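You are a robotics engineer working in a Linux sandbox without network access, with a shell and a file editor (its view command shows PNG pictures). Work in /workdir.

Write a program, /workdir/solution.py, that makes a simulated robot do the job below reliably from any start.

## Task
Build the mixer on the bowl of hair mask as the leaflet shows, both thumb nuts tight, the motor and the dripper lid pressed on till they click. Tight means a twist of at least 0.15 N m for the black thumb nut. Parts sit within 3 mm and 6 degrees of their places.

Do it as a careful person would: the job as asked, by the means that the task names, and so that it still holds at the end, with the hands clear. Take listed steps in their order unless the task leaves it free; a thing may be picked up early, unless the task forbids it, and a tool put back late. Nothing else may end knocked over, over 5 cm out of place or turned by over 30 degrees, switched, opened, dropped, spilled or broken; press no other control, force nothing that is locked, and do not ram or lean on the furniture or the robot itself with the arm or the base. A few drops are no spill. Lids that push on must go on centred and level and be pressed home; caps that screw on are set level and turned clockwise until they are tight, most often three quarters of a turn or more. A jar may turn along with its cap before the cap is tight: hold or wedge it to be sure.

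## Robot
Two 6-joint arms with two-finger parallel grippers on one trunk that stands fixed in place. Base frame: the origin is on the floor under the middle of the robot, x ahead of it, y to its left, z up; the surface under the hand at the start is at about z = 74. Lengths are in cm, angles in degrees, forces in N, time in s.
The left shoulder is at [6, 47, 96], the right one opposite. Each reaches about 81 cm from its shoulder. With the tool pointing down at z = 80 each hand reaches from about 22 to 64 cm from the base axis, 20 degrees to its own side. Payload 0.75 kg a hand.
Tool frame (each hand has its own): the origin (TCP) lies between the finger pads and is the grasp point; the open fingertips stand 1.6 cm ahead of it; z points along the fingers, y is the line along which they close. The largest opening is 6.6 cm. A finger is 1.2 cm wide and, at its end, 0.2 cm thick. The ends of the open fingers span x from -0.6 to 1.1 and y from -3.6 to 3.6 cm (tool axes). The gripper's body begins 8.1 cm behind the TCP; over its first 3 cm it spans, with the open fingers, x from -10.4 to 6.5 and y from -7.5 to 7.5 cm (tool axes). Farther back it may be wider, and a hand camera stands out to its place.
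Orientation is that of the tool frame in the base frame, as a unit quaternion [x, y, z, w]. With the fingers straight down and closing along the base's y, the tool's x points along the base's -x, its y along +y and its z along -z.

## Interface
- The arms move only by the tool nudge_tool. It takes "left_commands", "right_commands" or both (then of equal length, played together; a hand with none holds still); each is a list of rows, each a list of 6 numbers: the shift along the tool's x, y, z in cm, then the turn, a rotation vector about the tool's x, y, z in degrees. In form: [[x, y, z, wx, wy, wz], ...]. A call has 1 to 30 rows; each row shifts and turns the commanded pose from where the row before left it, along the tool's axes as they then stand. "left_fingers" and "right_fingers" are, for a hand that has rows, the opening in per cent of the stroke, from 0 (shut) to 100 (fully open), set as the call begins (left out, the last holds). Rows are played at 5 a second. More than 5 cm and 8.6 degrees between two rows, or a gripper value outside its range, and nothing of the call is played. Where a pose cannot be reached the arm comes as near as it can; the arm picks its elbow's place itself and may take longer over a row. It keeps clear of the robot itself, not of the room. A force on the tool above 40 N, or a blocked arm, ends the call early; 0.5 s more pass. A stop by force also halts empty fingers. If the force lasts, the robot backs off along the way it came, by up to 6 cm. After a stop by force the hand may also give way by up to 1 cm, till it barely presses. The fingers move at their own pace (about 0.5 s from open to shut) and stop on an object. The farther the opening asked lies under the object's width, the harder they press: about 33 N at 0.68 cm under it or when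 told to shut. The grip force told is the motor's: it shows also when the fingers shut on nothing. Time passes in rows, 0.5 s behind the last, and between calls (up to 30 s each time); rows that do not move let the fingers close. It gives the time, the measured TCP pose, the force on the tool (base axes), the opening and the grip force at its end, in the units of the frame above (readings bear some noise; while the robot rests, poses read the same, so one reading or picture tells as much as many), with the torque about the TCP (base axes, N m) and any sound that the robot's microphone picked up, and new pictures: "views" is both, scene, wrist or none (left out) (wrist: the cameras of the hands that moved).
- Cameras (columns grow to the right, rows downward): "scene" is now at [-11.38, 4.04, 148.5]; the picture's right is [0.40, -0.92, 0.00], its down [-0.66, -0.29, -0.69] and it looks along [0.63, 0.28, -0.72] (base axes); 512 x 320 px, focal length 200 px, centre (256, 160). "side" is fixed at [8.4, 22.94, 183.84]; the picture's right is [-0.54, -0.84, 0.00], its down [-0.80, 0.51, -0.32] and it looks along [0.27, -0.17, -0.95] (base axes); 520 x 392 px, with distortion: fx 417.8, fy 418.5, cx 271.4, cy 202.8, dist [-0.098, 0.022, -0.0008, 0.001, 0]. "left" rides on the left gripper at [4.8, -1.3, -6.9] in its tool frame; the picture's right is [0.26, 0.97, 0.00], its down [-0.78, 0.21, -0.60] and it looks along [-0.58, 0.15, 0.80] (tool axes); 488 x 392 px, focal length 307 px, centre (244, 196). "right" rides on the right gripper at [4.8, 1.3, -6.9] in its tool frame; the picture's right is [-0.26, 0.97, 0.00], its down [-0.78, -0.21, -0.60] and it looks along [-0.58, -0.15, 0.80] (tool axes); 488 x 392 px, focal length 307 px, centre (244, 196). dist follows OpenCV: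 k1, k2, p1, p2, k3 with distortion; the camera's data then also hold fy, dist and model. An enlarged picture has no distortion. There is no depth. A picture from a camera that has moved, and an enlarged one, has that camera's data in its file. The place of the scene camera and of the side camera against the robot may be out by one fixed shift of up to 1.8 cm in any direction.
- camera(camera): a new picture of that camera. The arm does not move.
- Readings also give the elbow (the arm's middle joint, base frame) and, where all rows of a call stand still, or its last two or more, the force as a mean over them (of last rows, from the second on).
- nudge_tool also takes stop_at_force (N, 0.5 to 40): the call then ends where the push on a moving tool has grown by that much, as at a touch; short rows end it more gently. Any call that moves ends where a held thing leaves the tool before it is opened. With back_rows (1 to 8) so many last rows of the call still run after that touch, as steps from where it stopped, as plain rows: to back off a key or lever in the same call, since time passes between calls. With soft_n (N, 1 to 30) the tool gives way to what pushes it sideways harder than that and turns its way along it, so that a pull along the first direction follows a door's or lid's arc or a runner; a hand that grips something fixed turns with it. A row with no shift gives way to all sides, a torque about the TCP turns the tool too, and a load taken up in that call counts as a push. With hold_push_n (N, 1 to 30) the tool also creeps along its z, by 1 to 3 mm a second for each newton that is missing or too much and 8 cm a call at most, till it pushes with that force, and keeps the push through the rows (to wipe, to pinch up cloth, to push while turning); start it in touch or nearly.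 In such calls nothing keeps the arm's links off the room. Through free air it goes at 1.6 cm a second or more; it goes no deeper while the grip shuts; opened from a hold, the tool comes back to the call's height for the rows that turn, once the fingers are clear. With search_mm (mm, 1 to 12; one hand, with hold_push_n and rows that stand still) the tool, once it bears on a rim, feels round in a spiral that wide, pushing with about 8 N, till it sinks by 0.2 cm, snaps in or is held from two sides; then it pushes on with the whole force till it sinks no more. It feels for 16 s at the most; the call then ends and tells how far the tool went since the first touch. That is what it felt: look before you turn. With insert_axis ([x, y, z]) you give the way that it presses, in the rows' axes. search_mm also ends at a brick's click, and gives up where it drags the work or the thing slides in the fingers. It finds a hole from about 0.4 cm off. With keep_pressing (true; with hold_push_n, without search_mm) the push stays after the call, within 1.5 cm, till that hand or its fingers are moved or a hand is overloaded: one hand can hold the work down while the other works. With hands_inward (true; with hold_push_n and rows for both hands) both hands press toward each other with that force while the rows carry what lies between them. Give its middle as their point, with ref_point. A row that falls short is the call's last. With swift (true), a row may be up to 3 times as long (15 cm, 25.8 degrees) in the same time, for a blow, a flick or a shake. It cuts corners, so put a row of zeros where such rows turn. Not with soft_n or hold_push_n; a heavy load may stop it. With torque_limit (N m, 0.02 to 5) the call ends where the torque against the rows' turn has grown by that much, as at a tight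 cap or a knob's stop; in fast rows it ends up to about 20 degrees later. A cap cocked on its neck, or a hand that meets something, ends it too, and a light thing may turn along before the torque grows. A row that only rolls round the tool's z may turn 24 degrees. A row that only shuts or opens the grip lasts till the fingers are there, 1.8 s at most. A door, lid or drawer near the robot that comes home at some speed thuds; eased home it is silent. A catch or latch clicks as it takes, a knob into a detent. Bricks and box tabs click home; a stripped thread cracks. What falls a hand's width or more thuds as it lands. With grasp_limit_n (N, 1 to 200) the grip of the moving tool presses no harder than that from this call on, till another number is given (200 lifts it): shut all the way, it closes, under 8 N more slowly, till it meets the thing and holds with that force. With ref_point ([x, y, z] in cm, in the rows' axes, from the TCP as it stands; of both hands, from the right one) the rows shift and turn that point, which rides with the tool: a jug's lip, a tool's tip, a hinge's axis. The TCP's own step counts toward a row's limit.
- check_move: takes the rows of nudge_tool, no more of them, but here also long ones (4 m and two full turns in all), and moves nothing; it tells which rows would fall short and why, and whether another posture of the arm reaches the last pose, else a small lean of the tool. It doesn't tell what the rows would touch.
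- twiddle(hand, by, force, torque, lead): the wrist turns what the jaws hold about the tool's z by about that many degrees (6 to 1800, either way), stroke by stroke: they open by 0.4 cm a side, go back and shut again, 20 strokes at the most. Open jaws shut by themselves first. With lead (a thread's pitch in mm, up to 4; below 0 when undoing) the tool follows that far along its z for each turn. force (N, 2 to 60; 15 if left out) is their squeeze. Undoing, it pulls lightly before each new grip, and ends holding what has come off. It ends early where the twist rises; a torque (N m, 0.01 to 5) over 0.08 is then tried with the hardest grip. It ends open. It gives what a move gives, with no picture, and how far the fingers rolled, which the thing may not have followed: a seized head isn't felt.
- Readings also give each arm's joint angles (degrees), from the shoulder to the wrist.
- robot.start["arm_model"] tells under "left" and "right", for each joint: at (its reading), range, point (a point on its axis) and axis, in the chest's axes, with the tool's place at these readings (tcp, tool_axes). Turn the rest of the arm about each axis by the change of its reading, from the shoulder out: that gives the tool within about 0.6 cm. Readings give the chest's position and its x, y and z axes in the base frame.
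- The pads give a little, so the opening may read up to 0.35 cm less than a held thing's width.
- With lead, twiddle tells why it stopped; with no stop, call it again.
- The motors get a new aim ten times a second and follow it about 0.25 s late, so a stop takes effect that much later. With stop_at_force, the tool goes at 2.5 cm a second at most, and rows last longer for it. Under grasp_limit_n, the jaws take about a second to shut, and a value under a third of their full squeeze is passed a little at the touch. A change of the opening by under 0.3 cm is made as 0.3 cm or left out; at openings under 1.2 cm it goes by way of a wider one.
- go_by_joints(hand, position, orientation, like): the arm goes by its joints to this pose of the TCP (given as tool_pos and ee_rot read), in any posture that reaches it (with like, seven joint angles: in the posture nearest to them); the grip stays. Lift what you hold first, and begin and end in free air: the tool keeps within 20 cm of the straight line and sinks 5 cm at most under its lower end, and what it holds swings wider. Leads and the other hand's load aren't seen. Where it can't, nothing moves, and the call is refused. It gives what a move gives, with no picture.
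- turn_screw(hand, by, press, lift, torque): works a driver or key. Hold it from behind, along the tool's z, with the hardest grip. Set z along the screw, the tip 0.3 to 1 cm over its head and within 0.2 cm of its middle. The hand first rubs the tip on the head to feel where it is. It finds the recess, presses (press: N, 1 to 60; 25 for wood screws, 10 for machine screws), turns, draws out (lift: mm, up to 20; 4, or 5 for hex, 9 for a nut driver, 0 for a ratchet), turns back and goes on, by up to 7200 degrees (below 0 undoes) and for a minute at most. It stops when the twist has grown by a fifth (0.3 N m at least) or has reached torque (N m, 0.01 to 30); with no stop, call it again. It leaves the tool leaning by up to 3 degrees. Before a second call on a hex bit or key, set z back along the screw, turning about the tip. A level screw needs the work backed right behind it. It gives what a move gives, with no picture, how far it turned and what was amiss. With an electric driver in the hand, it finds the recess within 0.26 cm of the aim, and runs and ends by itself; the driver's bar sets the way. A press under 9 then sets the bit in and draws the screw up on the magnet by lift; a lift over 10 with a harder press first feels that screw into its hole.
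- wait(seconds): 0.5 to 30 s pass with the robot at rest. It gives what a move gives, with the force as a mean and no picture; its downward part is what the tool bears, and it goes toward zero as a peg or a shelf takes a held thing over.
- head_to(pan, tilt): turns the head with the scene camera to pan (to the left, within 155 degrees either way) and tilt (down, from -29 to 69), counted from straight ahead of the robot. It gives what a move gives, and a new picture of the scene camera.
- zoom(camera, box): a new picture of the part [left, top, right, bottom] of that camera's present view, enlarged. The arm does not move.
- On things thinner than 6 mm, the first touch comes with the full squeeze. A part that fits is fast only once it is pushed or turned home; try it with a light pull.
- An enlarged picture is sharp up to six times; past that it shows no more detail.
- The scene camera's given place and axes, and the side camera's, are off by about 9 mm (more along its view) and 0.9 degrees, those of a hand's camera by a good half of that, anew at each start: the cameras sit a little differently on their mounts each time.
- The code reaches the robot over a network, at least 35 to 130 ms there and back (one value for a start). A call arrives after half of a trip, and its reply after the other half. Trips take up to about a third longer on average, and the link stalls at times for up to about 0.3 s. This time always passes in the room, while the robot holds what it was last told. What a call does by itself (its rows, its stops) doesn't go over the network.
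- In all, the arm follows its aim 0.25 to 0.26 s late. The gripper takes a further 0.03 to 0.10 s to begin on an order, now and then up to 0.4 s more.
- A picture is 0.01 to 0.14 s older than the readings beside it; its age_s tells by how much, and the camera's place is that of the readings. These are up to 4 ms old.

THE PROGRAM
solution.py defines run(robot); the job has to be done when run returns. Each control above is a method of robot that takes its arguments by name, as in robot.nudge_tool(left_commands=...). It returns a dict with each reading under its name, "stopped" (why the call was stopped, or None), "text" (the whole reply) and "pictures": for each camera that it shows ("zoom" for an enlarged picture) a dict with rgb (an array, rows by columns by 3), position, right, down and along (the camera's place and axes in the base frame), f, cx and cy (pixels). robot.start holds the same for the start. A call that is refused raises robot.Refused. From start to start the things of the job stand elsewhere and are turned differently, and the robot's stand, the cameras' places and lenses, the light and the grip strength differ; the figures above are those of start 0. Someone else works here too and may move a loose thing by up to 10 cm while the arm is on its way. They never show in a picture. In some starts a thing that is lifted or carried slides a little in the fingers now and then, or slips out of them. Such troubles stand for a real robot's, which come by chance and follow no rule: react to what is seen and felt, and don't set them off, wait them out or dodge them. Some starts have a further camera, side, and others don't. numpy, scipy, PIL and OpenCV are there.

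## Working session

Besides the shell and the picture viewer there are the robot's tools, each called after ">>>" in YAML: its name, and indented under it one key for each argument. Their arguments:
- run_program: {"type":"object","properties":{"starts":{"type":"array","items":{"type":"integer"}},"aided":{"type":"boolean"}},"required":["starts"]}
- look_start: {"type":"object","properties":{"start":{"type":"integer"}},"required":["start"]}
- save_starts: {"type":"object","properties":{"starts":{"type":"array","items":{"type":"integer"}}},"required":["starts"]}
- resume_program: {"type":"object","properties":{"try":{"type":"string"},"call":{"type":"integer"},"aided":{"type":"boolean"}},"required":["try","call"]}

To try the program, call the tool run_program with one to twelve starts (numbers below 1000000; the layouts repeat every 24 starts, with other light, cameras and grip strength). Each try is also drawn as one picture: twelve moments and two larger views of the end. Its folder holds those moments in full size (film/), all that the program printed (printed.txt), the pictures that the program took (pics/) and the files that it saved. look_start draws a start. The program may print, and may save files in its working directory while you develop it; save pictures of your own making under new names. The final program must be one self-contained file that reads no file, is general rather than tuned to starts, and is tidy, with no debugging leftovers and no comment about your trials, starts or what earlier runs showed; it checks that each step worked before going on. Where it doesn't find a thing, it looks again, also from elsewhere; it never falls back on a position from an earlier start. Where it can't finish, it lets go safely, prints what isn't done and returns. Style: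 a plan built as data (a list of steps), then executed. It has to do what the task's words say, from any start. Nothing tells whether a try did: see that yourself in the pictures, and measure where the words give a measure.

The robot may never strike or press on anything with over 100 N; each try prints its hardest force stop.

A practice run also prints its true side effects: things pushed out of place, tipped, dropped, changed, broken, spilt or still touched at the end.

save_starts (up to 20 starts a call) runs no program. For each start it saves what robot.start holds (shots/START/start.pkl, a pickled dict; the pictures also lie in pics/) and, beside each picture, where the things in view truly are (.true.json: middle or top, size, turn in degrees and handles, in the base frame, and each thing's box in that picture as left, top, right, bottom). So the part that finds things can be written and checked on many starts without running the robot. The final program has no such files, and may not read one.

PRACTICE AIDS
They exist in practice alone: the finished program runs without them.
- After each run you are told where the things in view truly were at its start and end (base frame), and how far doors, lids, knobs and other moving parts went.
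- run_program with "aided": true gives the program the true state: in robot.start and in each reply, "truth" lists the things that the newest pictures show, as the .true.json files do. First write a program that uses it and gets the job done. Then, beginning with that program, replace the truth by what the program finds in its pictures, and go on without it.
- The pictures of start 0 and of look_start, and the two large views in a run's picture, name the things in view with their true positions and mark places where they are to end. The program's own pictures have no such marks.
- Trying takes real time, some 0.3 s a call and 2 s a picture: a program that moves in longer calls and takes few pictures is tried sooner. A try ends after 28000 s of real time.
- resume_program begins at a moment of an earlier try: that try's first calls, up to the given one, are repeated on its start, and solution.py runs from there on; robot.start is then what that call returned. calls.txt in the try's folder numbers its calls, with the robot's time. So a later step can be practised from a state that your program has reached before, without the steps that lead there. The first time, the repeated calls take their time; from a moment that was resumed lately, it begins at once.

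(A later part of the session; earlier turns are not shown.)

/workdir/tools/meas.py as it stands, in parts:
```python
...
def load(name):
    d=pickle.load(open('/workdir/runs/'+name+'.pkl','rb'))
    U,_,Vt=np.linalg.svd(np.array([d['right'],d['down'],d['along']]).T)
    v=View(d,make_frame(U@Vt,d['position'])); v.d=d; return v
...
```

View /workdir/start0/pics/000_scene.png

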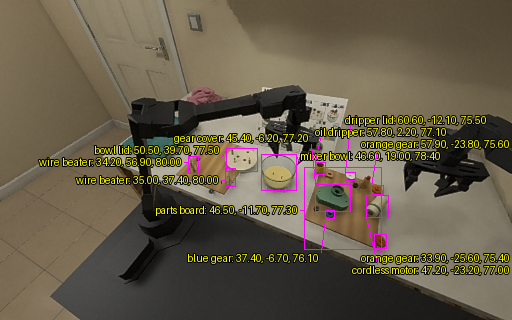

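```bash
cd /workdir; cat tools/meas.py tools/fing.py tools/hid2.py tools/mont.py; cat dev.py | head -80; ls v | head -100; python3 -c "
import json
print(json.dumps(json.load(open('shots/0/pics/000_scene.true.json')))[:3000])"
```

```text
import sys,pickle; sys.path.insert(0,'/workdir')
from core import *
from PIL import Image
np.set_printoptions(precision=3,suppress=True,linewidth=180)
def load(name):
    d=pickle.load(open('/workdir/runs/'+name+'.pkl','rb'))
    U,_,Vt=np.linalg.svd(np.array([d['right'],d['down'],d['along']]).T)
    v=View(d,make_frame(U@Vt,d['position'])); v.d=d; return v
def truth(v,name,near=None):
    near=v.d.get('target',np.zeros(3)) if near is None else near
    return min([t for t in v.d['truth'] if t['name']==name],key=lambda t:length(np.array(t['centre'])-near))
def draw(v,bodies,crop=True,size=620,count=700,flip=True):
    out=[v.outline(s,T,count) for s,T in bodies]; px=np.vstack([o[1] for o in out])
    lo,hi=(np.maximum(px.min(0)-25,0).astype(int),np.minimum(px.max(0)+25,v.size).astype(int)) if crop and len(px) else (np.zeros(2,int),v.size)
    k=size/max(hi-lo); im=cv2.resize(v.rgb[lo[1]:hi[1],lo[0]:hi[0]],None,fx=k,fy=k,interpolation=cv2.INTER_CUBIC)
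    im=(255*(im/255.)**0.75).astype(np.uint8)
    for p in px:
        x,y=(p-lo+0.5)*k-0.5; cv2.circle(im,(int(x*8),int(y*8)),8,(255,0,255),-1,cv2.LINE_AA,3)
    return np.ascontiguousarray(im[::-1,::-1]) if flip else im
def sheet(ims,out,cols=3):
    w=max(i.shape[1] for i in ims);h=max(i.shape[0] for i in ims); M=np.zeros((h*((len(ims)+cols-1)//cols),w*cols,3),np.uint8)
    for k,i in enumerate(ims): M[k//cols*h:k//cols*h+i.shape[0],k%cols*w:k%cols*w+i.shape[1]]=i
    Image.fromarray(M).save(out)
def edge_maps(v,blur):
    t=v.tensor(blur); out=[]
    for a in np.radians(np.arange(12)*15):
        c,s=np.cos(a),np.sin(a); ac=np.maximum(t[...,0]*c*c+2*t[...,1]*c*s+t[...,2]*s*s,0)
        m=(ac/(ac+60)*(ac/(t[...,0]+t[...,2]+1e-6))**6).astype(np.float32); out.append(cv2.GaussianBlur(m,(0,0),2.0)[::2,::2])
    return out
def slide(v,shape,Ts,rad=200,firm=None,top=6):
    if not hasattr(v,'maps'): v.maps=[np.pad(m,400) for m in edge_maps(v,1.5)]
    res=[]; r=rad//2
    for T in Ts:
        P,px,n,w=v.outline(shape,T,150)
        if len(P)<10: continue
        b=np.round(np.degrees(np.arctan2(n[:,1],n[:,0]))/15).astype(int)%12; S=np.zeros((2*r+1,2*r+1),np.float32)
        for (x,y),bi,wi in zip(np.round(px/2).astype(int)+400,b,w): S+=np.float32(wi)*v.maps[bi][y-r:y+r+1,x-r:x+r+1]
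        y,x=np.unravel_index(S.argmax(),S.shape); c=carry(T,shape.centre); u=v.project(c)+2*np.array([x-r,y-r])
        Rv=turn_between(c-v.eye,v.rays(u)[0]); res.append((S.max()/w.sum(),nudged(T,np.r_[0,0,0,Rv],v.eye)))
    res.sort(key=lambda a:-a[0])
    fits=[fit_edges([v],shape,T,firmness(1,4) if firm is None else firm,(14,8,5,3,2)) for _,T in res[:top]]
    return max(fits,key=lambda f:f.score)
def tune(make,par,obs,fixed=(),rounds=(6,4,3,2,2),firm=None):
    """obs: list of [view,T]; optimises shape parameters and poses"""
    keys=[k for k in par if k not in fixed]; par=dict(par); p0=dict(par)
    for reach in rounds:
        sh=make(**par); n=len(keys); H=np.zeros((n+6*len(obs),)*2); g=np.zeros(len(H)); 
        alt=[make(**{**par,k:par[k]+0.004}) for k in keys]
        from scipy.spatial import cKDTree
        for i,(v,T) in enumerate(obs):
            P,px,nr,w=v.outline(sh,T,900); c=carry(T,sh.centre); Jp=v.slopes(P,px,nr,c)
            eye=carry(inverse(T),v.eye); L=carry(inverse(T),P); Js=[]
            sp=max(sh.radius*16/900,2.0/v.scale(c))
            for a in alt:
                Q,D,_=a.edges(eye,sp); _,j=cKDTree(Q).query(L); d=Q[j]-L; d-=D[j]*(d*D[j]).sum(1)[:,None]
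                d[np.linalg.norm(d,axis=1)>0.012]=0
                Js.append((Jp[:,:3]*(d@T[:3,:3].T)).sum(1)/0.004)
            st,pl=v.ridges(px,nr,reach,1.0); pull=st*np.exp(-0.5*(pl/(0.5*reach))**2); tot=pull.sum(1); aim=(pull*pl).sum(1)/(tot+1e-9); tr=w*tot/(tot+0.15)
            J=np.zeros((len(P),len(H))); J[:,:n]=np.array(Js).T; J[:,n+6*i:n+6*i+6]=Jp
            H+=J.T@(J*tr[:,None]); g+=J.T@(tr*aim); H[n+6*i:n+6*i+6,n+6*i:n+6*i+6]+=firmness(0.3,1)
        H[:n,:n]+=np.eye(n)/0.05**2
        d=np.linalg.solve(H,g)
        for k,x in zip(keys,d): par[k]+=x
        for i,o in enumerate(obs): o[1]=nudged(o[1],d[n+6*i:n+6*i+6],carry(o[1],sh.centre))
    sd=np.sqrt(np.diag(np.linalg.inv(H)))
    print(' '.join('%s=%.3f(%d)'%(k,par[k],1000*s) for k,s in zip(keys,sd)))
    return par
import sys; sys.path.insert(0,'/workdir/tools')
from meas import *
from scipy.optimize import least_squares
def fingers(gap,x0,x1,zt,t0,a,b,t1,y0,y1,b2):
    return Shape(*[Block([(x,s*(gap/2+y),z) for x,y,z in [(x0,y0,zt),(x1,y0,zt),(x0,y0+t0,zt),(x1,y0+t0,zt),(a,y1,-3),(b,y1,-3),(a,t1,-3),(b2,t1,-3)]],'black') for s in (1,-1)])
par=dict(x0=-.05,x1=.9,zt=1.64,t0=.1,a=-1.05,b=2.0,t1=2.0,y0=0,y1=0,b2=2.0); keys=list(par)
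known={0:[.2,.24,-.22,-.58,-.14,.17],4:[.17,.39,.57,.17,.37,-.29],7:[-.04,-.01,-.3,-.25,-.23,-.07]}
sets=[]
for s in (0,4,7):
    for h in ('left','right'):
        vs=[load('007_start%d/f%s%d'%(s,h[0],f)) for f in (100,70,40,15)]
        for v in vs:
            st=v.d['state']; v.gap=st[h+'_finger_gap']
        st=vs[0].d['state']; X=inverse(make_frame(Rotation.from_quat(st[h+'_ee_rot']).as_matrix(),st[h+'_tool_pos']))@vs[0].frame
        if h=='left': Y=nudged(X,np.array(known[s]))
        else:
            vs[0].frame=X; f=slide(vs[0],fingers(vs[0].gap,**par),[shift(0,0,d) for d in (-.6,-.3,0,.3,.6)],rad=40,firm=firmness(.5,.5)); Y=inverse(f.frame)@X
        sets.append(dict(vs=vs,X=X,Y=Y,Y0=Y if h=='left' else X,w=firmness(.06,.15) if h=='left' else firmness(.4,.4)))
from scipy.spatial import cKDTree
for reach in (10,10,8,6,4,3,2,2,2):
    n=len(keys); H=np.zeros((n+36,)*2); g=np.zeros(n+36)
    for i,S in enumerate(sets):
        for v in S['vs']:
            v.frame=S['Y']; sh=fingers(v.gap,**par); P,px,nr,w=v.outline(sh,np.eye(4),900); k=P[:,2]>-2.9; P,px,nr,w=P[k],px[k],nr[k],w[k]
            w=w*(w>.9)
            Jp=v.slopes(P,px,nr,v.eye); sp=max(sh.radius*16/900,2.0/v.scale(sh.centre)); Js=[]
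            for kk in keys:
                Q,D,_=fingers(v.gap,**{**par,kk:par[kk]+.004}).edges(v.eye,sp); _,j=cKDTree(Q).query(P); d=Q[j]-P; d-=D[j]*(d*D[j]).sum(1)[:,None]; d[np.linalg.norm(d,axis=1)>.012]=0; Js.append((Jp[:,:3]*d).sum(1)/.004)
            st,pl=v.ridges(px,nr,reach,1.0); pull=st*np.exp(-0.5*(pl/(0.5*reach))**2); tot=pull.sum(1); aim=(pull*pl).sum(1)/(tot+1e-9); tr=w*tot/(tot+0.15)
            J=np.zeros((len(P),len(H))); J[:,:n]=np.array(Js).T; J[:,n+6*i:n+6*i+6]=-Jp; H+=J.T@(J*tr[:,None]); g+=J.T@(tr*aim)
        sl=slice(n+6*i,n+6*i+6); H[sl,sl]+=S['w']*4; g[sl]-=4*S['w']@difference(S['Y'],S['Y0'])
    H[:n,:n]+=np.eye(n)/.05**2; d=np.linalg.solve(H,g)
    for k,x in zip(keys,d): par[k]+=x
    for i,S in enumerate(sets): S['Y']=nudged(S['Y'],d[n+6*i:n+6*i+6])
print({k:round(x,3) for k,x in par.items()})
for S in sets: print(difference(S['Y'],S['X']),difference(S['Y'],S['Y0']))
ims=[]
for S in sets[:2]:
    for v in S['vs'][:3]: v.frame=S['Y']; ims.append(draw(v,[(fingers(v.gap,**par),np.eye(4))],crop=False,size=488,count=300))
sheet(ims,'/workdir/v/a.png',3)
import sys; sys.path.insert(0,'/workdir/tools')
from meas import *
import kin0
from scipy.optimize import least_squares
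D=pickle.load(open('/workdir/v/hid.pkl','rb'))
def grav(q):
    p,R,P,A=kin0.chain('left',q); s,e,w=P[0],P[2],P[3]
    ms=[(0.8,s+(e-s)*.65,1),(0.32,e+(w-e)*.35,2),(0.41,e+(w-e)*.8,3),(0.115,w+(p-w)*.2,4),(0.85,w+(p-w)*.5+R@[-1,0,0],5)]
    return np.array([sum(np.cross(c-P[j],[0,0,-9.81*m])@A[j]/100 for m,c,l in ms if l>=j) for j in range(6)])
def run(s,use,verbose=False):
    d=[x for x in D[s] if x['score']>0.45]
    tools=[make_frame(Rotation.from_quat(x['rot']).as_matrix(),x['pos']) for x in d]
    X=inverse(tools[0])@d[0]['cam']
    Q=[kin0.ik('left',T[:3,3],T[:3,:3]) for T in tools]; G=[grav(q) for q in Q]; lag=[q-x['cmd'] for q,x in zip(Q,d)]
    pri=dict(off=np.full(6,2.),cam=np.r_[[.4]*3,[.5]*3],lid=np.r_[.05,.05,.05,.03,.03,.4],comp=np.r_[0,1,1,1,2,0.],back=np.full(6,.5),base=np.r_[[.3]*3,[.3]*3],gain=np.full(6,.02),lagk=np.full(6,1.),sc=np.r_[.01],sin=np.full(6,1.),cos=np.full(6,1.),dirn=np.full(6,.5))
    keys=[k for k in pri if k in use]; sizes=np.cumsum([0]+[len(pri[k]) for k in keys])
    def unpack(z):
        p={k:np.zeros(len(v)) for k,v in pri.items()}
        for k,a,b in zip(keys,sizes,sizes[1:]): p[k]=z[a:b]*pri[k]
        return p
    def errs(p):
        E=[]
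        for i,(x,q,g,l) in enumerate(zip(d,Q,G,lag)):
            dr=np.sign(q-Q[i-1]) if i else 0*q
            qq=q+p['off']+p['comp']*g+p['back']*np.tanh(g/.03)+p['gain']*(q-np.mean(Q,0))+p['lagk']*l+p['sin']*np.sin(np.radians(q))+p['cos']*np.cos(np.radians(q))+p['dirn']*dr
            a,R=kin0.fk('left',qq); C=nudged(make_frame(R,a),p['base'],kin0.SH['left'])@nudged(X,p['cam'])
            O=x['obj'].copy(); O[:3,3]*=1+p['sc'][0]
            E.append(difference(C@O,nudged(x['T0'],p['lid'])))
        return np.array(E)
    W=[np.linalg.cholesky(np.linalg.inv(x['spread']+np.diag([.02]*3+[.05]*3)**2)).T for x in d]
    r=least_squares(lambda z:np.r_[np.concatenate([w@e for w,e in zip(W,errs(unpack(z)))]),z],np.zeros(sizes[-1]))
    p=unpack(r.x); E=errs(p)
    print(s,len(d),use[3:],'cost %.0f'%(2*r.cost),'rms',np.sqrt((E**2).mean(0)))
    if verbose:
        for k in keys: print('    ',k,p[k])
    return p,E
B=['off','cam','lid']
for s in (0,4,7):
    run(s,B); run(s,B+['comp'],True); run(s,B+['comp','back']); run(s,B+['comp','base']); run(s,B+['comp','gain']);run(s,B+['comp','dirn']); run(s,B+['comp','sc']); run(s,B+['comp','back','base','gain','lagk','sc','dirn'],True)
import sys
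from PIL import Image, ImageDraw
def mont(files,out,cols=2,scale=1.0):
    flip=scale<0; scale=abs(scale)
    ims=[Image.open(f).convert('RGB') for f in files]
    ims=[i.resize((int(i.width*scale),int(i.height*scale)),Image.LANCZOS).rotate(180*flip) for i in ims]
    w=max(i.width for i in ims);h=max(i.height for i in ims)
    rows=(len(ims)+cols-1)//cols
    M=Image.new('RGB',(w*cols,h*rows))
    for k,i in enumerate(ims):
        ImageDraw.Draw(i).text((3,3),'/'.join(files[k].split('/')[-2:]),fill=(255,0,255))
        M.paste(i,((k%cols)*w,(k//cols)*h))
    M.save(out)
if __name__=='__main__':
    mont(sys.argv[4:],sys.argv[1],int(sys.argv[2]),float(sys.argv[3]))
import numpy as np, pickle
from scipy.spatial.transform import Rotation as Rot
from PIL import Image
np.set_printoptions(precision=2,suppress=True,linewidth=160)
def Rz(a): return Rot.from_euler('z',a,degrees=True).as_matrix()
def Ry(a): return Rot.from_euler('y',a,degrees=True).as_matrix()
def Rx(a): return Rot.from_euler('x',a,degrees=True).as_matrix()
DOWN=np.diag([-1.,1,-1])
def tool(az,tilt=0,roll=0): return Rz(az)@Ry(-tilt)@DOWN@Rz(roll)
SH={'left':np.array([6,47,96.]),'right':np.array([6,-47,96.])}
def az(h,p): return np.degrees(np.arctan2(p[1]-SH[h][1],p[0]-SH[h][0]))
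class B:
    def __init__(s,robot):
        s.r=robot; s.last=robot.start; s.cmd={h:s.pose(h) for h in SH}; s.log=[]
    def pose(s,h): return np.array(s.last[h+'_tool_pos'],float),Rot.from_quat(s.last[h+'_ee_rot']).as_matrix()
    def rows(s,h,p,R,step=3,rstep=7):
        p0,R0=s.cmd[h]; w=Rot.from_matrix(R0.T@R).as_rotvec()
        n=int(max(1,np.ceil(np.linalg.norm(p-p0)/step),np.ceil(np.degrees(np.linalg.norm(w))/rstep)))
        out=[];Rc=R0
        for i in range(n):
            out.append(list(Rc.T@(p-p0)/n)+list(np.degrees(w)/n)); Rc=Rc@Rot.from_rotvec(w/n).as_matrix()
        return [[float(x) for x in r] for r in out]
    def move(s,h,p,R=None,f=None,step=3,still=1,**k):
        p=np.array(p,float); R=s.cmd[h][1] if R is None else R
        rows=s.rows(h,p,R,step)+[[0]*6]*still
        while rows:
            a={h+'_commands':rows[:30]}; rows=rows[30:]
            if f is not None:a[h+'_fingers']=f
            s.last=s.r.nudge_tool(**a,**k)
            if s.last['stopped']: print('STOP',s.last['stopped']); break
        s.cmd[h]=(p,R); return s.last
    def show(s,h,tag=''):
        p,R=s.pose(h); pc,Rc=s.cmd[h]
        print(tag,h,'p',p,'err',p-pc,'rot',np.degrees(Rot.from_matrix(R@Rc.T).as_rotvec()),'F',s.last[h+'_force'],'T',s.last[h+'_ft_torque'],'gap',s.last[h+'_finger_gap'],'q',s.last[h+'_joint angles'],'t',s.last['time_s'])
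    def pic(s,cam,name,box=None):
        r=s.r.camera(camera=cam) if box is None else s.r.zoom(camera=cam,box=[float(b) for b in box])
        p=r['pictures'][cam if box is None else 'zoom']
        Image.fromarray(p['rgb']).save(name+'.png')
        d={k:v for k,v in p.items() if k!='rgb'}; d['state']={k:v for k,v in s.last.items() if k not in('pictures','text')}; d['cam']=cam; d['truth']=r.get('truth')
        pickle.dump(d,open(name+'.pkl','wb')); return p
CAM={'left':(np.array([4.8,-1.3,-6.9]),np.array([[0.26,0.97,0],[-0.78,0.21,-0.6],[-0.58,0.15,0.8]]).T),
     'right':(np.array([4.8,1.3,-6.9]),np.array([[-0.26,0.97,0],[-0.78,-0.21,-0.6],[-0.58,-0.15,0.8]]).T)}
def view(b,h,target,dist,tilt=0,roll=0,v=-0.15):
    target=np.array(target,float)
    R=tool(az(h,target),tilt,roll); t,C=CAM[h]
    d=C@np.array([0,v,1.]); d/=np.linalg.norm(d)
    p=target-R@(t+d*dist)
    b.move(h,p,R); return p
def proj(p,X):
    d=np.array(X)-p['position']; z=d@p['along']
    return np.array([p['cx']+p['f']*(d@p['right'])/z,p['cy']+p['f']*(d@p['down'])/z]),z
def shot(b,h,name,tname,target,size):
    p=b.pic(h,name+'_w')
    t=min([t for t in b.r.start['truth'] if t['name']==tname],key=lambda t:np.linalg.norm(np.array(t['centre'])-target))
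    u,z=proj(p,t['centre'])
    w=max(t['size'])*0.5*size*p['f']/z*488/392+22; w=min(max(w,488/12),243); hh=w*392/488
    cx=np.clip(u[0],w,488-w); cy=np.clip(u[1],hh,392-hh)
    b.pic(h,name,[cx-w,cy-hh,cx+w,cy+hh])
a.png
b.png
hid.pkl
{"time_s": 0.0, "things": [{"name": "mixer bowl", "centre": [46.6, 19.0, 78.4], "size": [15.6, 15.6, 8.8], "yaw": -99.0, "tilt": 0, "foot_top_z": [74.0, 82.8], "box": [261, 154, 296, 190]}, {"name": "wire beater", "centre": [34.2, 56.9, 80.0], "size": [4.2, 4.2, 10.4], "yaw": -25.0, "tilt": 0, "foot_top_z": [74.8, 85.2], "box": [188, 156, 198, 173]}, {"name": "orange gear", "centre": [33.9, -25.6, 75.4], "size": [4.3, 4.3, 1.6], "yaw": 122.0, "tilt": 17, "foot_top_z": [73.8, 77.0], "box": [374, 234, 386, 248]}, {"name": "wire beater", "centre": [35.0, 37.4, 80.0], "size": [4.2, 4.2, 10.4], "yaw": -135.0, "tilt": 0, "foot_top_z": [74.8, 85.2], "box": [225, 168, 235, 186]}, {"name": "grey bush", "centre": [41.6, 59.8, 75.5], "size": [2.2, 2.1, 1.4], "yaw": -95.0, "tilt": 0, "foot_top_z": [74.8, 76.2]}, {"name": "orange gear", "centre": [57.9, -23.8, 75.6], "size": [4.3, 4.3, 1.6], "yaw": 105.0, "tilt": 0, "foot_top_z": [74.8, 76.4], "box": [371, 185, 383, 194]}, {"name": "bowl lid", "centre": [50.5, 39.7, 77.5], "size": [16.0, 16.0, 5.4], "yaw": 78.0, "tilt": 0, "foot_top_z": [74.8, 80.2], "box": [226, 148, 257, 171]}, {"name": "blue gear", "centre": [37.4, -6.7, 76.1], "size": [3.1, 3.1, 2.6], "yaw": 91.0, "tilt": 0, "foot_top_z": [74.8, 77.4], "box": [325, 210, 334, 218]}, {"name": "gear cover", "centre": [45.4, -6.2, 77.2], "size": [13.2, 9.4, 4.8], "yaw": -92.0, "tilt": 0, "foot_top_z": [74.8, 79.6], "box": [315, 184, 350, 211]}, {"name": "oil dripper", "centre": [57.8, 2.2, 77.1], "size": [3.8, 3.8, 6.2], "yaw": 139.0, "tilt": 0, "foot_top_z":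 [74.0, 80.2], "box": [315, 162, 325, 174]}, {"name": "red drip pin", "centre": [57.3, -18.1, 78.7], "size": [1.5, 1.5, 7.2], "yaw": -92.0, "tilt": 0, "foot_top_z": [75.1, 82.2]}, {"name": "black thumb nut", "centre": [55.7, -14.8, 75.8], "size": [2.2, 2.2, 2.0], "yaw": -109.0, "tilt": 0, "foot_top_z": [74.8, 76.8]}, {"name": "black thumb nut", "centre": [37.0, -1.3, 75.8], "size": [2.2, 2.2, 2.0], "yaw": -4.0, "tilt": 0, "foot_top_z": [74.8, 76.8]}, {"name": "cordless motor", "centre": [47.2, -23.2, 77.0], "size": [4.4, 4.4, 9.8], "yaw": 74.0, "tilt": 90, "foot_top_z": [74.8, 79.2], "box": [366, 195, 388, 217]}, {"name": "dripper lid", "centre": [60.6, -12.1, 75.5], "size": [4.0, 4.0, 1.5], "yaw": -97.0, "tilt": 0, "foot_top_z": [74.8, 76.3], "box": [345, 172, 355, 180]}, {"name": "parts board", "centre": [46.5, -11.7, 77.3], "size": [27.0, 31.0, 6.6], "yaw": -92.0, "tilt": 0, "foot_top_z": [74.0, 80.6], "box": [304, 167, 381, 249]}]}
```

```bash
cd /workdir; ls runs; ls runs/001* runs/002* runs/003* | head -80; ls runs/008_start0; cat runs/013_start0/printed.txt | head -30
```

```text
002_start1
003_start0
004_start0
005_start0
006_start0
007_start0
007_start4
007_start7
008_start0
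008_start14
008_start16
008_start3
008_start4
008_start6
009_start0
010_start0
011_start0
012_start0
013_start0
runs/002_start1:
pics

runs/003_start0:
calls.txt
film
film.png
pics
printed.txt
solution.py
z_l1.png
z_l2.png
z_l3.png
z_lb.png
z_leaf.png
z_leaf1.png
z_leaf2.png
z_leaf3.png
z_leaf4.png
z_rb.png
z_s1.png
z_s2.png
z_s3.png
black_nut0.pkl
black_nut0.png
black_nut0_w.pkl
black_nut0_w.png
black_nut1.pkl
black_nut1.png
black_nut1_w.pkl
black_nut1_w.png
black_nut2.pkl
black_nut2.png
black_nut2_w.pkl
black_nut2_w.png
blue_gear0.pkl
blue_gear0.png
blue_gear0_w.pkl
blue_gear0_w.png
blue_gear1.pkl
blue_gear1.png
blue_gear1_w.pkl
blue_gear1_w.png
blue_gear2.pkl
blue_gear2.png
blue_gear2_w.pkl
blue_gear2_w.png
bowl_lid0.pkl
bowl_lid0.png
bowl_lid0_w.pkl
bowl_lid0_w.png
bowl_lid1.pkl
bowl_lid1.png
bowl_lid1_w.pkl
bowl_lid1_w.png
bowl_lid2.pkl
bowl_lid2.png
bowl_lid2_w.pkl
bowl_lid2_w.png
calls.txt
cordless_motor0.pkl
cordless_motor0.png
cordless_motor0_w.pkl
cordless_motor0_w.png
cordless_motor1.pkl
cordless_motor1.png
cordless_motor1_w.pkl
cordless_motor1_w.png
cordless_motor2.pkl
cordless_motor2.png
cordless_motor2_w.pkl
cordless_motor2_w.png
dripper_lid0.pkl
dripper_lid0.png
dripper_lid0_w.pkl
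dripper_lid0_w.png
dripper_lid1.pkl
dripper_lid1.png
dripper_lid1_w.pkl
dripper_lid1_w.png
dripper_lid2.pkl
dripper_lid2.png
dripper_lid2_w.pkl
dripper_lid2_w.png
film
film.png
gear_cover0.pkl
gear_cover0.png
gear_cover0_w.pkl
gear_cover0_w.png
gear_cover1.pkl
gear_cover1.png
gear_cover1_w.pkl
gear_cover1_w.png
gear_cover2.pkl
gear_cover2.png
gear_cover2_w.pkl
gear_cover2_w.png
grey_bush0.pkl
grey_bush0.png
grey_bush0_w.pkl
grey_bush0_w.png
grey_bush1.pkl
grey_bush1.png
grey_bush1_w.pkl
grey_bush1_w.png
grey_bush2.pkl
grey_bush2.png
grey_bush2_w.pkl
grey_bush2_w.png
mixer_bowl0.pkl
mixer_bowl0.png
mixer_bowl0_w.pkl
mixer_bowl0_w.png
mixer_bowl1.pkl
mixer_bowl1.png
mixer_bowl1_w.pkl
mixer_bowl1_w.png
mixer_bowl2.pkl
mixer_bowl2.png
mixer_bowl2_w.pkl
mixer_bowl2_w.png
oil_dripper1.pkl
oil_dripper1.png
oil_dripper1_w.pkl
oil_dripper1_w.png
orange_gear0.pkl
orange_gear0.png
orange_gear0_w.pkl
orange_gear0_w.png
orange_gear1.pkl
orange_gear1.png
orange_gear1_w.pkl
orange_gear1_w.png
orange_gear2.pkl
orange_gear2.png
orange_gear2_w.pkl
orange_gear2_w.png
pics
printed.txt
red_pin0.pkl
red_pin0.png
red_pin0_w.pkl
red_pin0_w.png
red_pin1.pkl
red_pin1.png
red_pin1_w.pkl
red_pin1_w.png
red_pin2.pkl
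red_pin2.png
red_pin2_w.pkl
red_pin2_w.png
solution.py
wire_beater0.pkl
wire_beater0.png
wire_beater0_w.pkl
wire_beater0_w.png
wire_beater1.pkl
wire_beater1.png
wire_beater1_w.pkl
wire_beater1_w.png
wire_beater2.pkl
wire_beater2.png
wire_beater2_w.pkl
wire_beater2_w.png
stopped in row 3 (left hand): the force on the tool passed its limit at 43 N (the readings are from after the stop); the commanded pose is now the measured one
sync [32.88, 20.18, 77.79]
stopf [32.8, 20.26, 75.58] [-1.0, 1.2, -0.8] stopped in row 10 (left hand): the force on the tool changed by as much as was asked; the commanded pose now lies on the row's line, as far along as the tool got 99.5 ["left joints allow a turn about the tool's z of: [170.0, -170.0]"]
still [32.79, 20.27, 75.58] [3.8, -3.1, -0.2] None 100.7 ["left joints allow a turn about the tool's z of: [170.0, -170.0]"]
up [32.45, 20.64, 77.87] [0.3, 0.9, -7.3] None 102.2 ["left joints allow a turn about the tool's z of: [170.0, -170.0]"]
sync [32.71, 20.39, 77.69]
dn [32.82, 20.27, 75.82] [0.2, -1.0, 4.1] None 104.0 ["left joints allow a turn about the tool's z of: [170.0, -170.0]"]
hold [32.83, 20.29, 75.55] [-2.5, 2.8, 14.8] None 107.5 ["left joints allow a turn about the tool's z of: [170.0, -170.0]"]
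still [32.83, 20.29, 75.55] [-1.8, 3.5, 15.5] None 108.7 ["left joints allow a turn about the tool's z of: [170.0, -170.0]"]
up [32.52, 20.55, 77.24] [2.8, -3.6, -8.1] None 110.3 ["left joints allow a turn about the tool's z of: [170.0, -170.0]"]
sync [32.56, 20.52, 77.25]
dn [32.76, 20.31, 75.82] [-1.4, 2.2, 3.8] None 112.0 ["left joints allow a turn about the tool's z of: [170.0, -170.0]"]
hold [32.76, 20.31, 75.57] [-1.5, 0.8, -0.5] stopped in row 4 (left hand): the force on the tool passed its limit at 44 N (the readings are from after the stop); the commanded pose is now the measured one 113.3 ["left joints allow a turn about the tool's z of: [170.0, -170.0]"]
still [32.76, 20.31, 75.57] [1.1, -0.3, 2.6] None 114.5 ["left joints allow a turn about the tool's z of: [170.0, -170.0]"]
up [32.61, 20.48, 78.0] [2.4, -2.7, -6.5] None 116.0 ["left joints allow a turn about the tool's z of: [170.0, -170.0]"]
sync [32.71, 20.3, 77.68]ls: cannot access 'runs/001*': No such file or directory
```

```bash
cd /workdir; python3 tools/mont.py v/a.png 3 1 runs/003_start0/z_leaf.png runs/003_start0/z_lb.png runs/003_start0/z_rb.png; python3 -c "
from PIL import Image; print(Image.open('v/a.png').size)"; ls runs/004_start0 runs/005_start0 runs/006_start0 | head -70
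```

```text
(1560, 392)
runs/004_start0:
calls.txt
film
film.png
g1.pkl
g1.png
g2.pkl
g2.png
leaf.pkl
leaf.png
pics
printed.txt
solution.py

runs/005_start0:
calls.txt
film
film.png
mixer_bowl0_w.png
pics
printed.txt
solution.py

runs/006_start0:
black_thumb_nut0.pkl
black_thumb_nut0.png
black_thumb_nut0_w.pkl
black_thumb_nut0_w.png
black_thumb_nut1.pkl
black_thumb_nut1.png
black_thumb_nut1_w.pkl
black_thumb_nut1_w.png
blue_gear0.pkl
blue_gear0.png
blue_gear0_w.pkl
blue_gear0_w.png
blue_gear1.pkl
blue_gear1.png
blue_gear1_w.pkl
blue_gear1_w.png
bowl_lid0.pkl
bowl_lid0.png
bowl_lid0_w.pkl
bowl_lid0_w.png
bowl_lid1.pkl
bowl_lid1.png
bowl_lid1_w.pkl
bowl_lid1_w.png
calls.txt
cordless_motor0.pkl
cordless_motor0.png
cordless_motor0_w.pkl
cordless_motor0_w.png
cordless_motor1.pkl
cordless_motor1.png
cordless_motor1_w.pkl
cordless_motor1_w.png
dripper_lid0.pkl
dripper_lid0.png
dripper_lid0_w.pkl
dripper_lid0_w.png
dripper_lid1.pkl
dripper_lid1.png
dripper_lid1_w.pkl
dripper_lid1_w.png
film
film.png
gear_cover0.pkl
gear_cover0.png
gear_cover0_w.pkl
```

View /workdir/v/a.png

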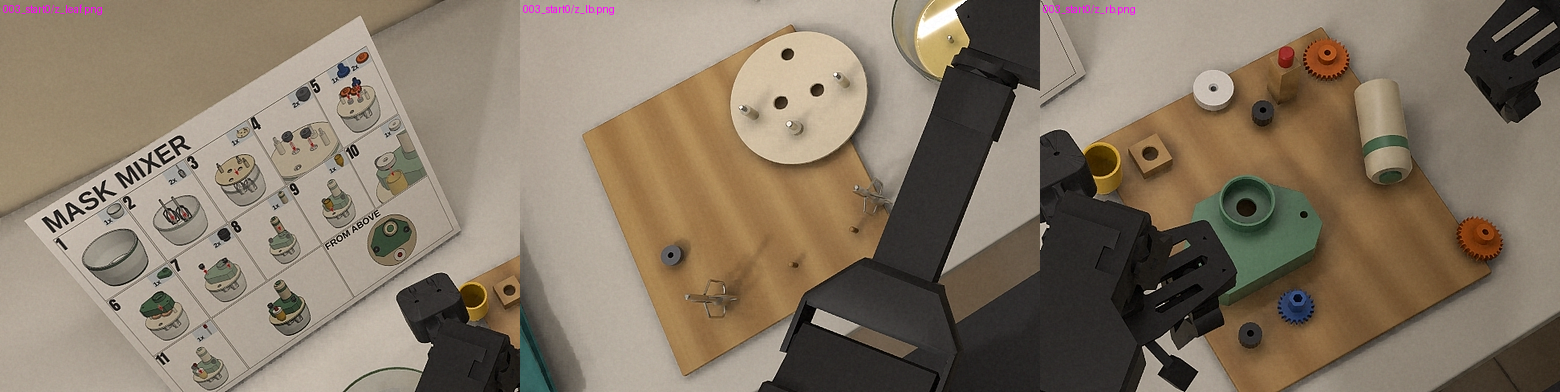

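```bash
cd /workdir; python3 - <<'E'
import json,glob,numpy as np
for s in range(20):
    T={}
    for f in glob.glob(f'shots/{s}/pics/*.true.json'):
        for t in json.load(open(f))['things']: T[(t['name'],tuple(t['centre']))]=t
    b=[t for t in T.values() if t['name']=='mixer bowl'][0]
    c=np.array(b['centre'][:2]); a=np.radians(b['yaw']); u=np.array([np.cos(a),np.sin(a)])
    print(s,c,b['yaw'],[round(float(np.linalg.norm(c+k*5.5*u-(6,47))),1) for k in (-1,1)],[(t['name'][:5],t['centre'][:2],t['size'],t['yaw']) for t in T.values() if t['name'] in('parts board','leaflet')])
E
sed -n 1,65p tools/models.py | cut -c1-220 | head -40
```

```text
0 [46.6 19. ] -99.0 [47.2, 51.9] [('parts', [46.5, -11.7], [27.0, 31.0, 6.6], -92.0)]
1 [38.7 21. ] -114.0 [40.8, 43.5] []
2 [42.6 12.9] -102.0 [47.4, 53.1] []
3 [55.6  5.3] 150.0 [70.2, 59.4] []
4 [49.3 14.9] 76.0 [56.2, 52.0] []
5 [42.7 22.6] 66.0 [45.3, 43.5] []
6 [42.4 24.7] 56.0 [42.8, 43.3] []
7 [49.4 17.8] 67.0 [53.6, 51.5] []
8 [56.7 18.2] 8.0 [54.1, 62.8] []
9 [53.5 12.5] -173.0 [62.8, 54.8] []
10 [49. 19.] -17.0 [46.1, 56.6] []
11 [38.8  7.2] 87.0 [55.8, 47.7] []
12 [52.4 17.6] 1.0 [50.4, 59.6] []
13 [48.6 20.9] -28.0 [44.5, 55.5] []
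14 [42.9 15.8] -176.0 [52.4, 44.5] []
15 [52.9 23.9] 163.0 [57.7, 46.9] []
16 [43.4 21.4] -119.0 [45.1, 46.2] []
17 [39.9 20.2] -129.0 [43.6, 43.5] []
18 [50.  20.2] 59.0 [51.8, 51.8] []
19 [46.4 17.8] 130.0 [55.2, 44.5] []
import sys; sys.path.insert(0,'/workdir/tools')
from meas import *
def lid(t,hx,hr,hb,hc,dy,dr,db,px,py,pr,ph,sr,sh,sc,bx,by,br,bh,cr,ch,cc):
    post=[(0,0,0),(pr,0,.5),(pr,ph,.5),(sr,ph,.5),(sr,sh-sc,.3),(sr-sc,sh,1),(0,sh,0)]
    return Shape(Lathe([(0,-t,0),(8,-t,.5),(8,0,1),(0,0,0)],'cream'),*[Bore(s*hx,0,0,[(hr,0,.7),(hb,hc,1),(hb,t,1)]) for s in(1,-1)],Bore(0,dy,0,[(dr,0,.7),(db,hc,1),(db,t,1)]),
      *[Lathe(post,'cream',shift(s*px,py)) for s in (1,-1)],Lathe([(0,0,0),(br,0,.5),(br,bh,.5),(cr,bh,.5),(cr,ch-cc,.5),(cr-cc,ch,1),(0,ch,0)],'cream',shift(bx,by)))
lid.p=dict(t=.4,hx=2.2,hr=.88,hb=.78,hc=.1,dy=-5.5,dr=.82,db=.72,px=5.5,py=.5,pr=.6,ph=3.0,sr=.3,sh=4.4,sc=.08,bx=1.1,by=3.5,br=.8,bh=1.0,cr=.42,ch=3.0,cc=.12); lid.z=1.0-2.7
def bowl(R,z1,z2,ri,cr,cz,px,pr,ph,pc,fr):
    return Shape(Lathe([(0,0,0),(fr,0,.5),(R,z1,1),(R,z2,1),(7.8,8.8,.3),(ri,8.8,.3),(cr,cz,1),(0,cz,0)],'glass',outline=0),
       *[Lathe([(0,cz,0),(pr,cz,.5),(pr,ph-pc,.5),(pr-pc*.8,ph,1),(0,ph,0)],'steel',shift(s*px)) for s in (1,-1)])
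bowl.p=dict(R=7.8,z1=8.05,z2=8.5,ri=7.5,cr=6.3,cz=2.0,px=2.2,pr=.27,ph=3.9,pc=.2,fr=6.0); bowl.z=-4.4
def beater(hr,h1,h2,sr,c,wr,z0,z1,z2,z3,w):
    wires=[rod(carry(turn(2,a),p),carry(turn(2,a),q),w,'steel',.6) for a in (0,90,180,270) for p,q in [((hr,0,z0),(wr,0,z1)),((wr,0,z1),(wr,0,z2)),((wr,0,z2),(sr,0,z3))]]
    return Shape(Lathe([(0,0,0),(hr,0,1),(hr,h1,.5),(sr,h2,.3),(sr,10.4-c,.5),(sr-c,10.4,1),(0,10.4,0)],'steel'),*wires)
beater.p=dict(hr=.6,h1=2.4,h2=2.9,sr=.3,c=.13,wr=2.0,z0=.4,z1=.8,z2=4.4,z3=5.9,w=.1); beater.z=-5.2
def bush(R,nr,z1,c,hr):
    return Shape(Lathe([(hr,0,.5),(nr-c,0,.5),(nr,c,.5),(nr,z1,.5),(R,z1,1),(R,1.4,1),(hr,1.4,1)],'grey'))
bush.p=dict(R=1.1,nr=.75,z1=.5,c=.12,hr=.33); bush.z=-.7
def teeth(n,root,tip,wr,wt):
    return np.vstack([carry(turn(2,360*k/n),[(root,-wr,0),(tip,-wt,0),(tip,wt,0),(root,wr,0)])[:,:2] for k in range(n)])
def orange(root,tip,wr,wt,z1,hr,br,n=28):
    return Shape(Lathe([(br,0,0),(root,0,0),(root,z1,0),(hr,z1,.5),(hr,1.6,1),(br,1.6,1)],'orange'),Trace(teeth(n,root,tip,wr,wt),z1))
orange.p=dict(root=1.87,tip=2.17,wr=.14,wt=.06,z1=.7,hr=.85,br=.33); orange.z=-.8
def blue(root,tip,wr,wt,z1,hr,br,n=20):
    return Shape(Lathe([(br,0,0),(root,0,0),(root,z1,0),(hr,z1,.5),(hr,2.6,1),(br,2.6,1)],'blue'),Trace(teeth(n,root,tip,wr,wt),z1))
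blue.p=dict(root=1.28,tip=1.56,wr=.11,wt=.045,z1=.75,hr=.73,br=.40); blue.z=-1.3
def nut(R,nr,z1,z2,r2,hr,hb):
    return Shape(Lathe([(hr,.1,.5),(hb,0,.5),(nr,0,1),(nr,z1,.5),(r2,z1,.3),(R,z2,.7),(R,2.0,1),(hr,2.0,1)],'black'))
nut.p=dict(R=1.08,nr=.7,z1=.7,z2=.82,r2=.95,hr=.33,hb=.43); nut.z=-1.0
def motor(c,b1,b2,z1,r1,z2,br,bz,rr):
    return Shape(Lathe([(0,.8,0),(rr,.8,0),(rr,0,.7),(2.2-c,0,.5),(2.2,c,.7),(2.2,b1,1),(2.2,b2,1),(2.2,z1,.3),(r1,z2,.5),(br,z2,1),(br,bz,.7),(0,9.8,0)],'cream'))
motor.p=dict(c=.15,b1=6.3,b2=7.4,z1=8.7,r1=1.7,z2=9.4,br=1.0,bz=9.7,rr=.95); motor.z=-4.9
def dripper(c,nr,z1,r1,z2,ri,hr):
    return Shape(Lathe([(hr,0,1),(nr-c,0,.5),(nr,c,.5),(nr,z1,.7),(r1,z1,1),(1.9,z2,.5),(1.9,6.2,1),(ri,6.2,1),(ri,3.2,0),(hr,1.2,0)],'yellow'))
dripper.p=dict(c=.1,nr=.68,z1=1.1,r1=1.05,z2=3.0,ri=1.6,hr=.25); dripper.z=-3.1
def cap(z1,hr,hb,hc,nr):
    return Shape(Lathe([(hb,0,0),(nr,0,.5),(nr,z1,0),(2.0,z1,1),(2.0,1.5,1),(hr,1.5,.7),(hb,1.5-hc,1)],'white'))
cap.p=dict(z1=.5,hr=.48,hb=.27,hc=.22,nr=1.6); cap.z=-.75
def pin(z1,c,r1,w,zb):
    return Shape(Lathe([(0,z1,0),(.75,z1,1),(.75,7.2-c,.7),(r1,7.2,.7),(0,7.2,0)],'red'),box((-w,w),(-w,w),(zb,z1),'wood'))
```

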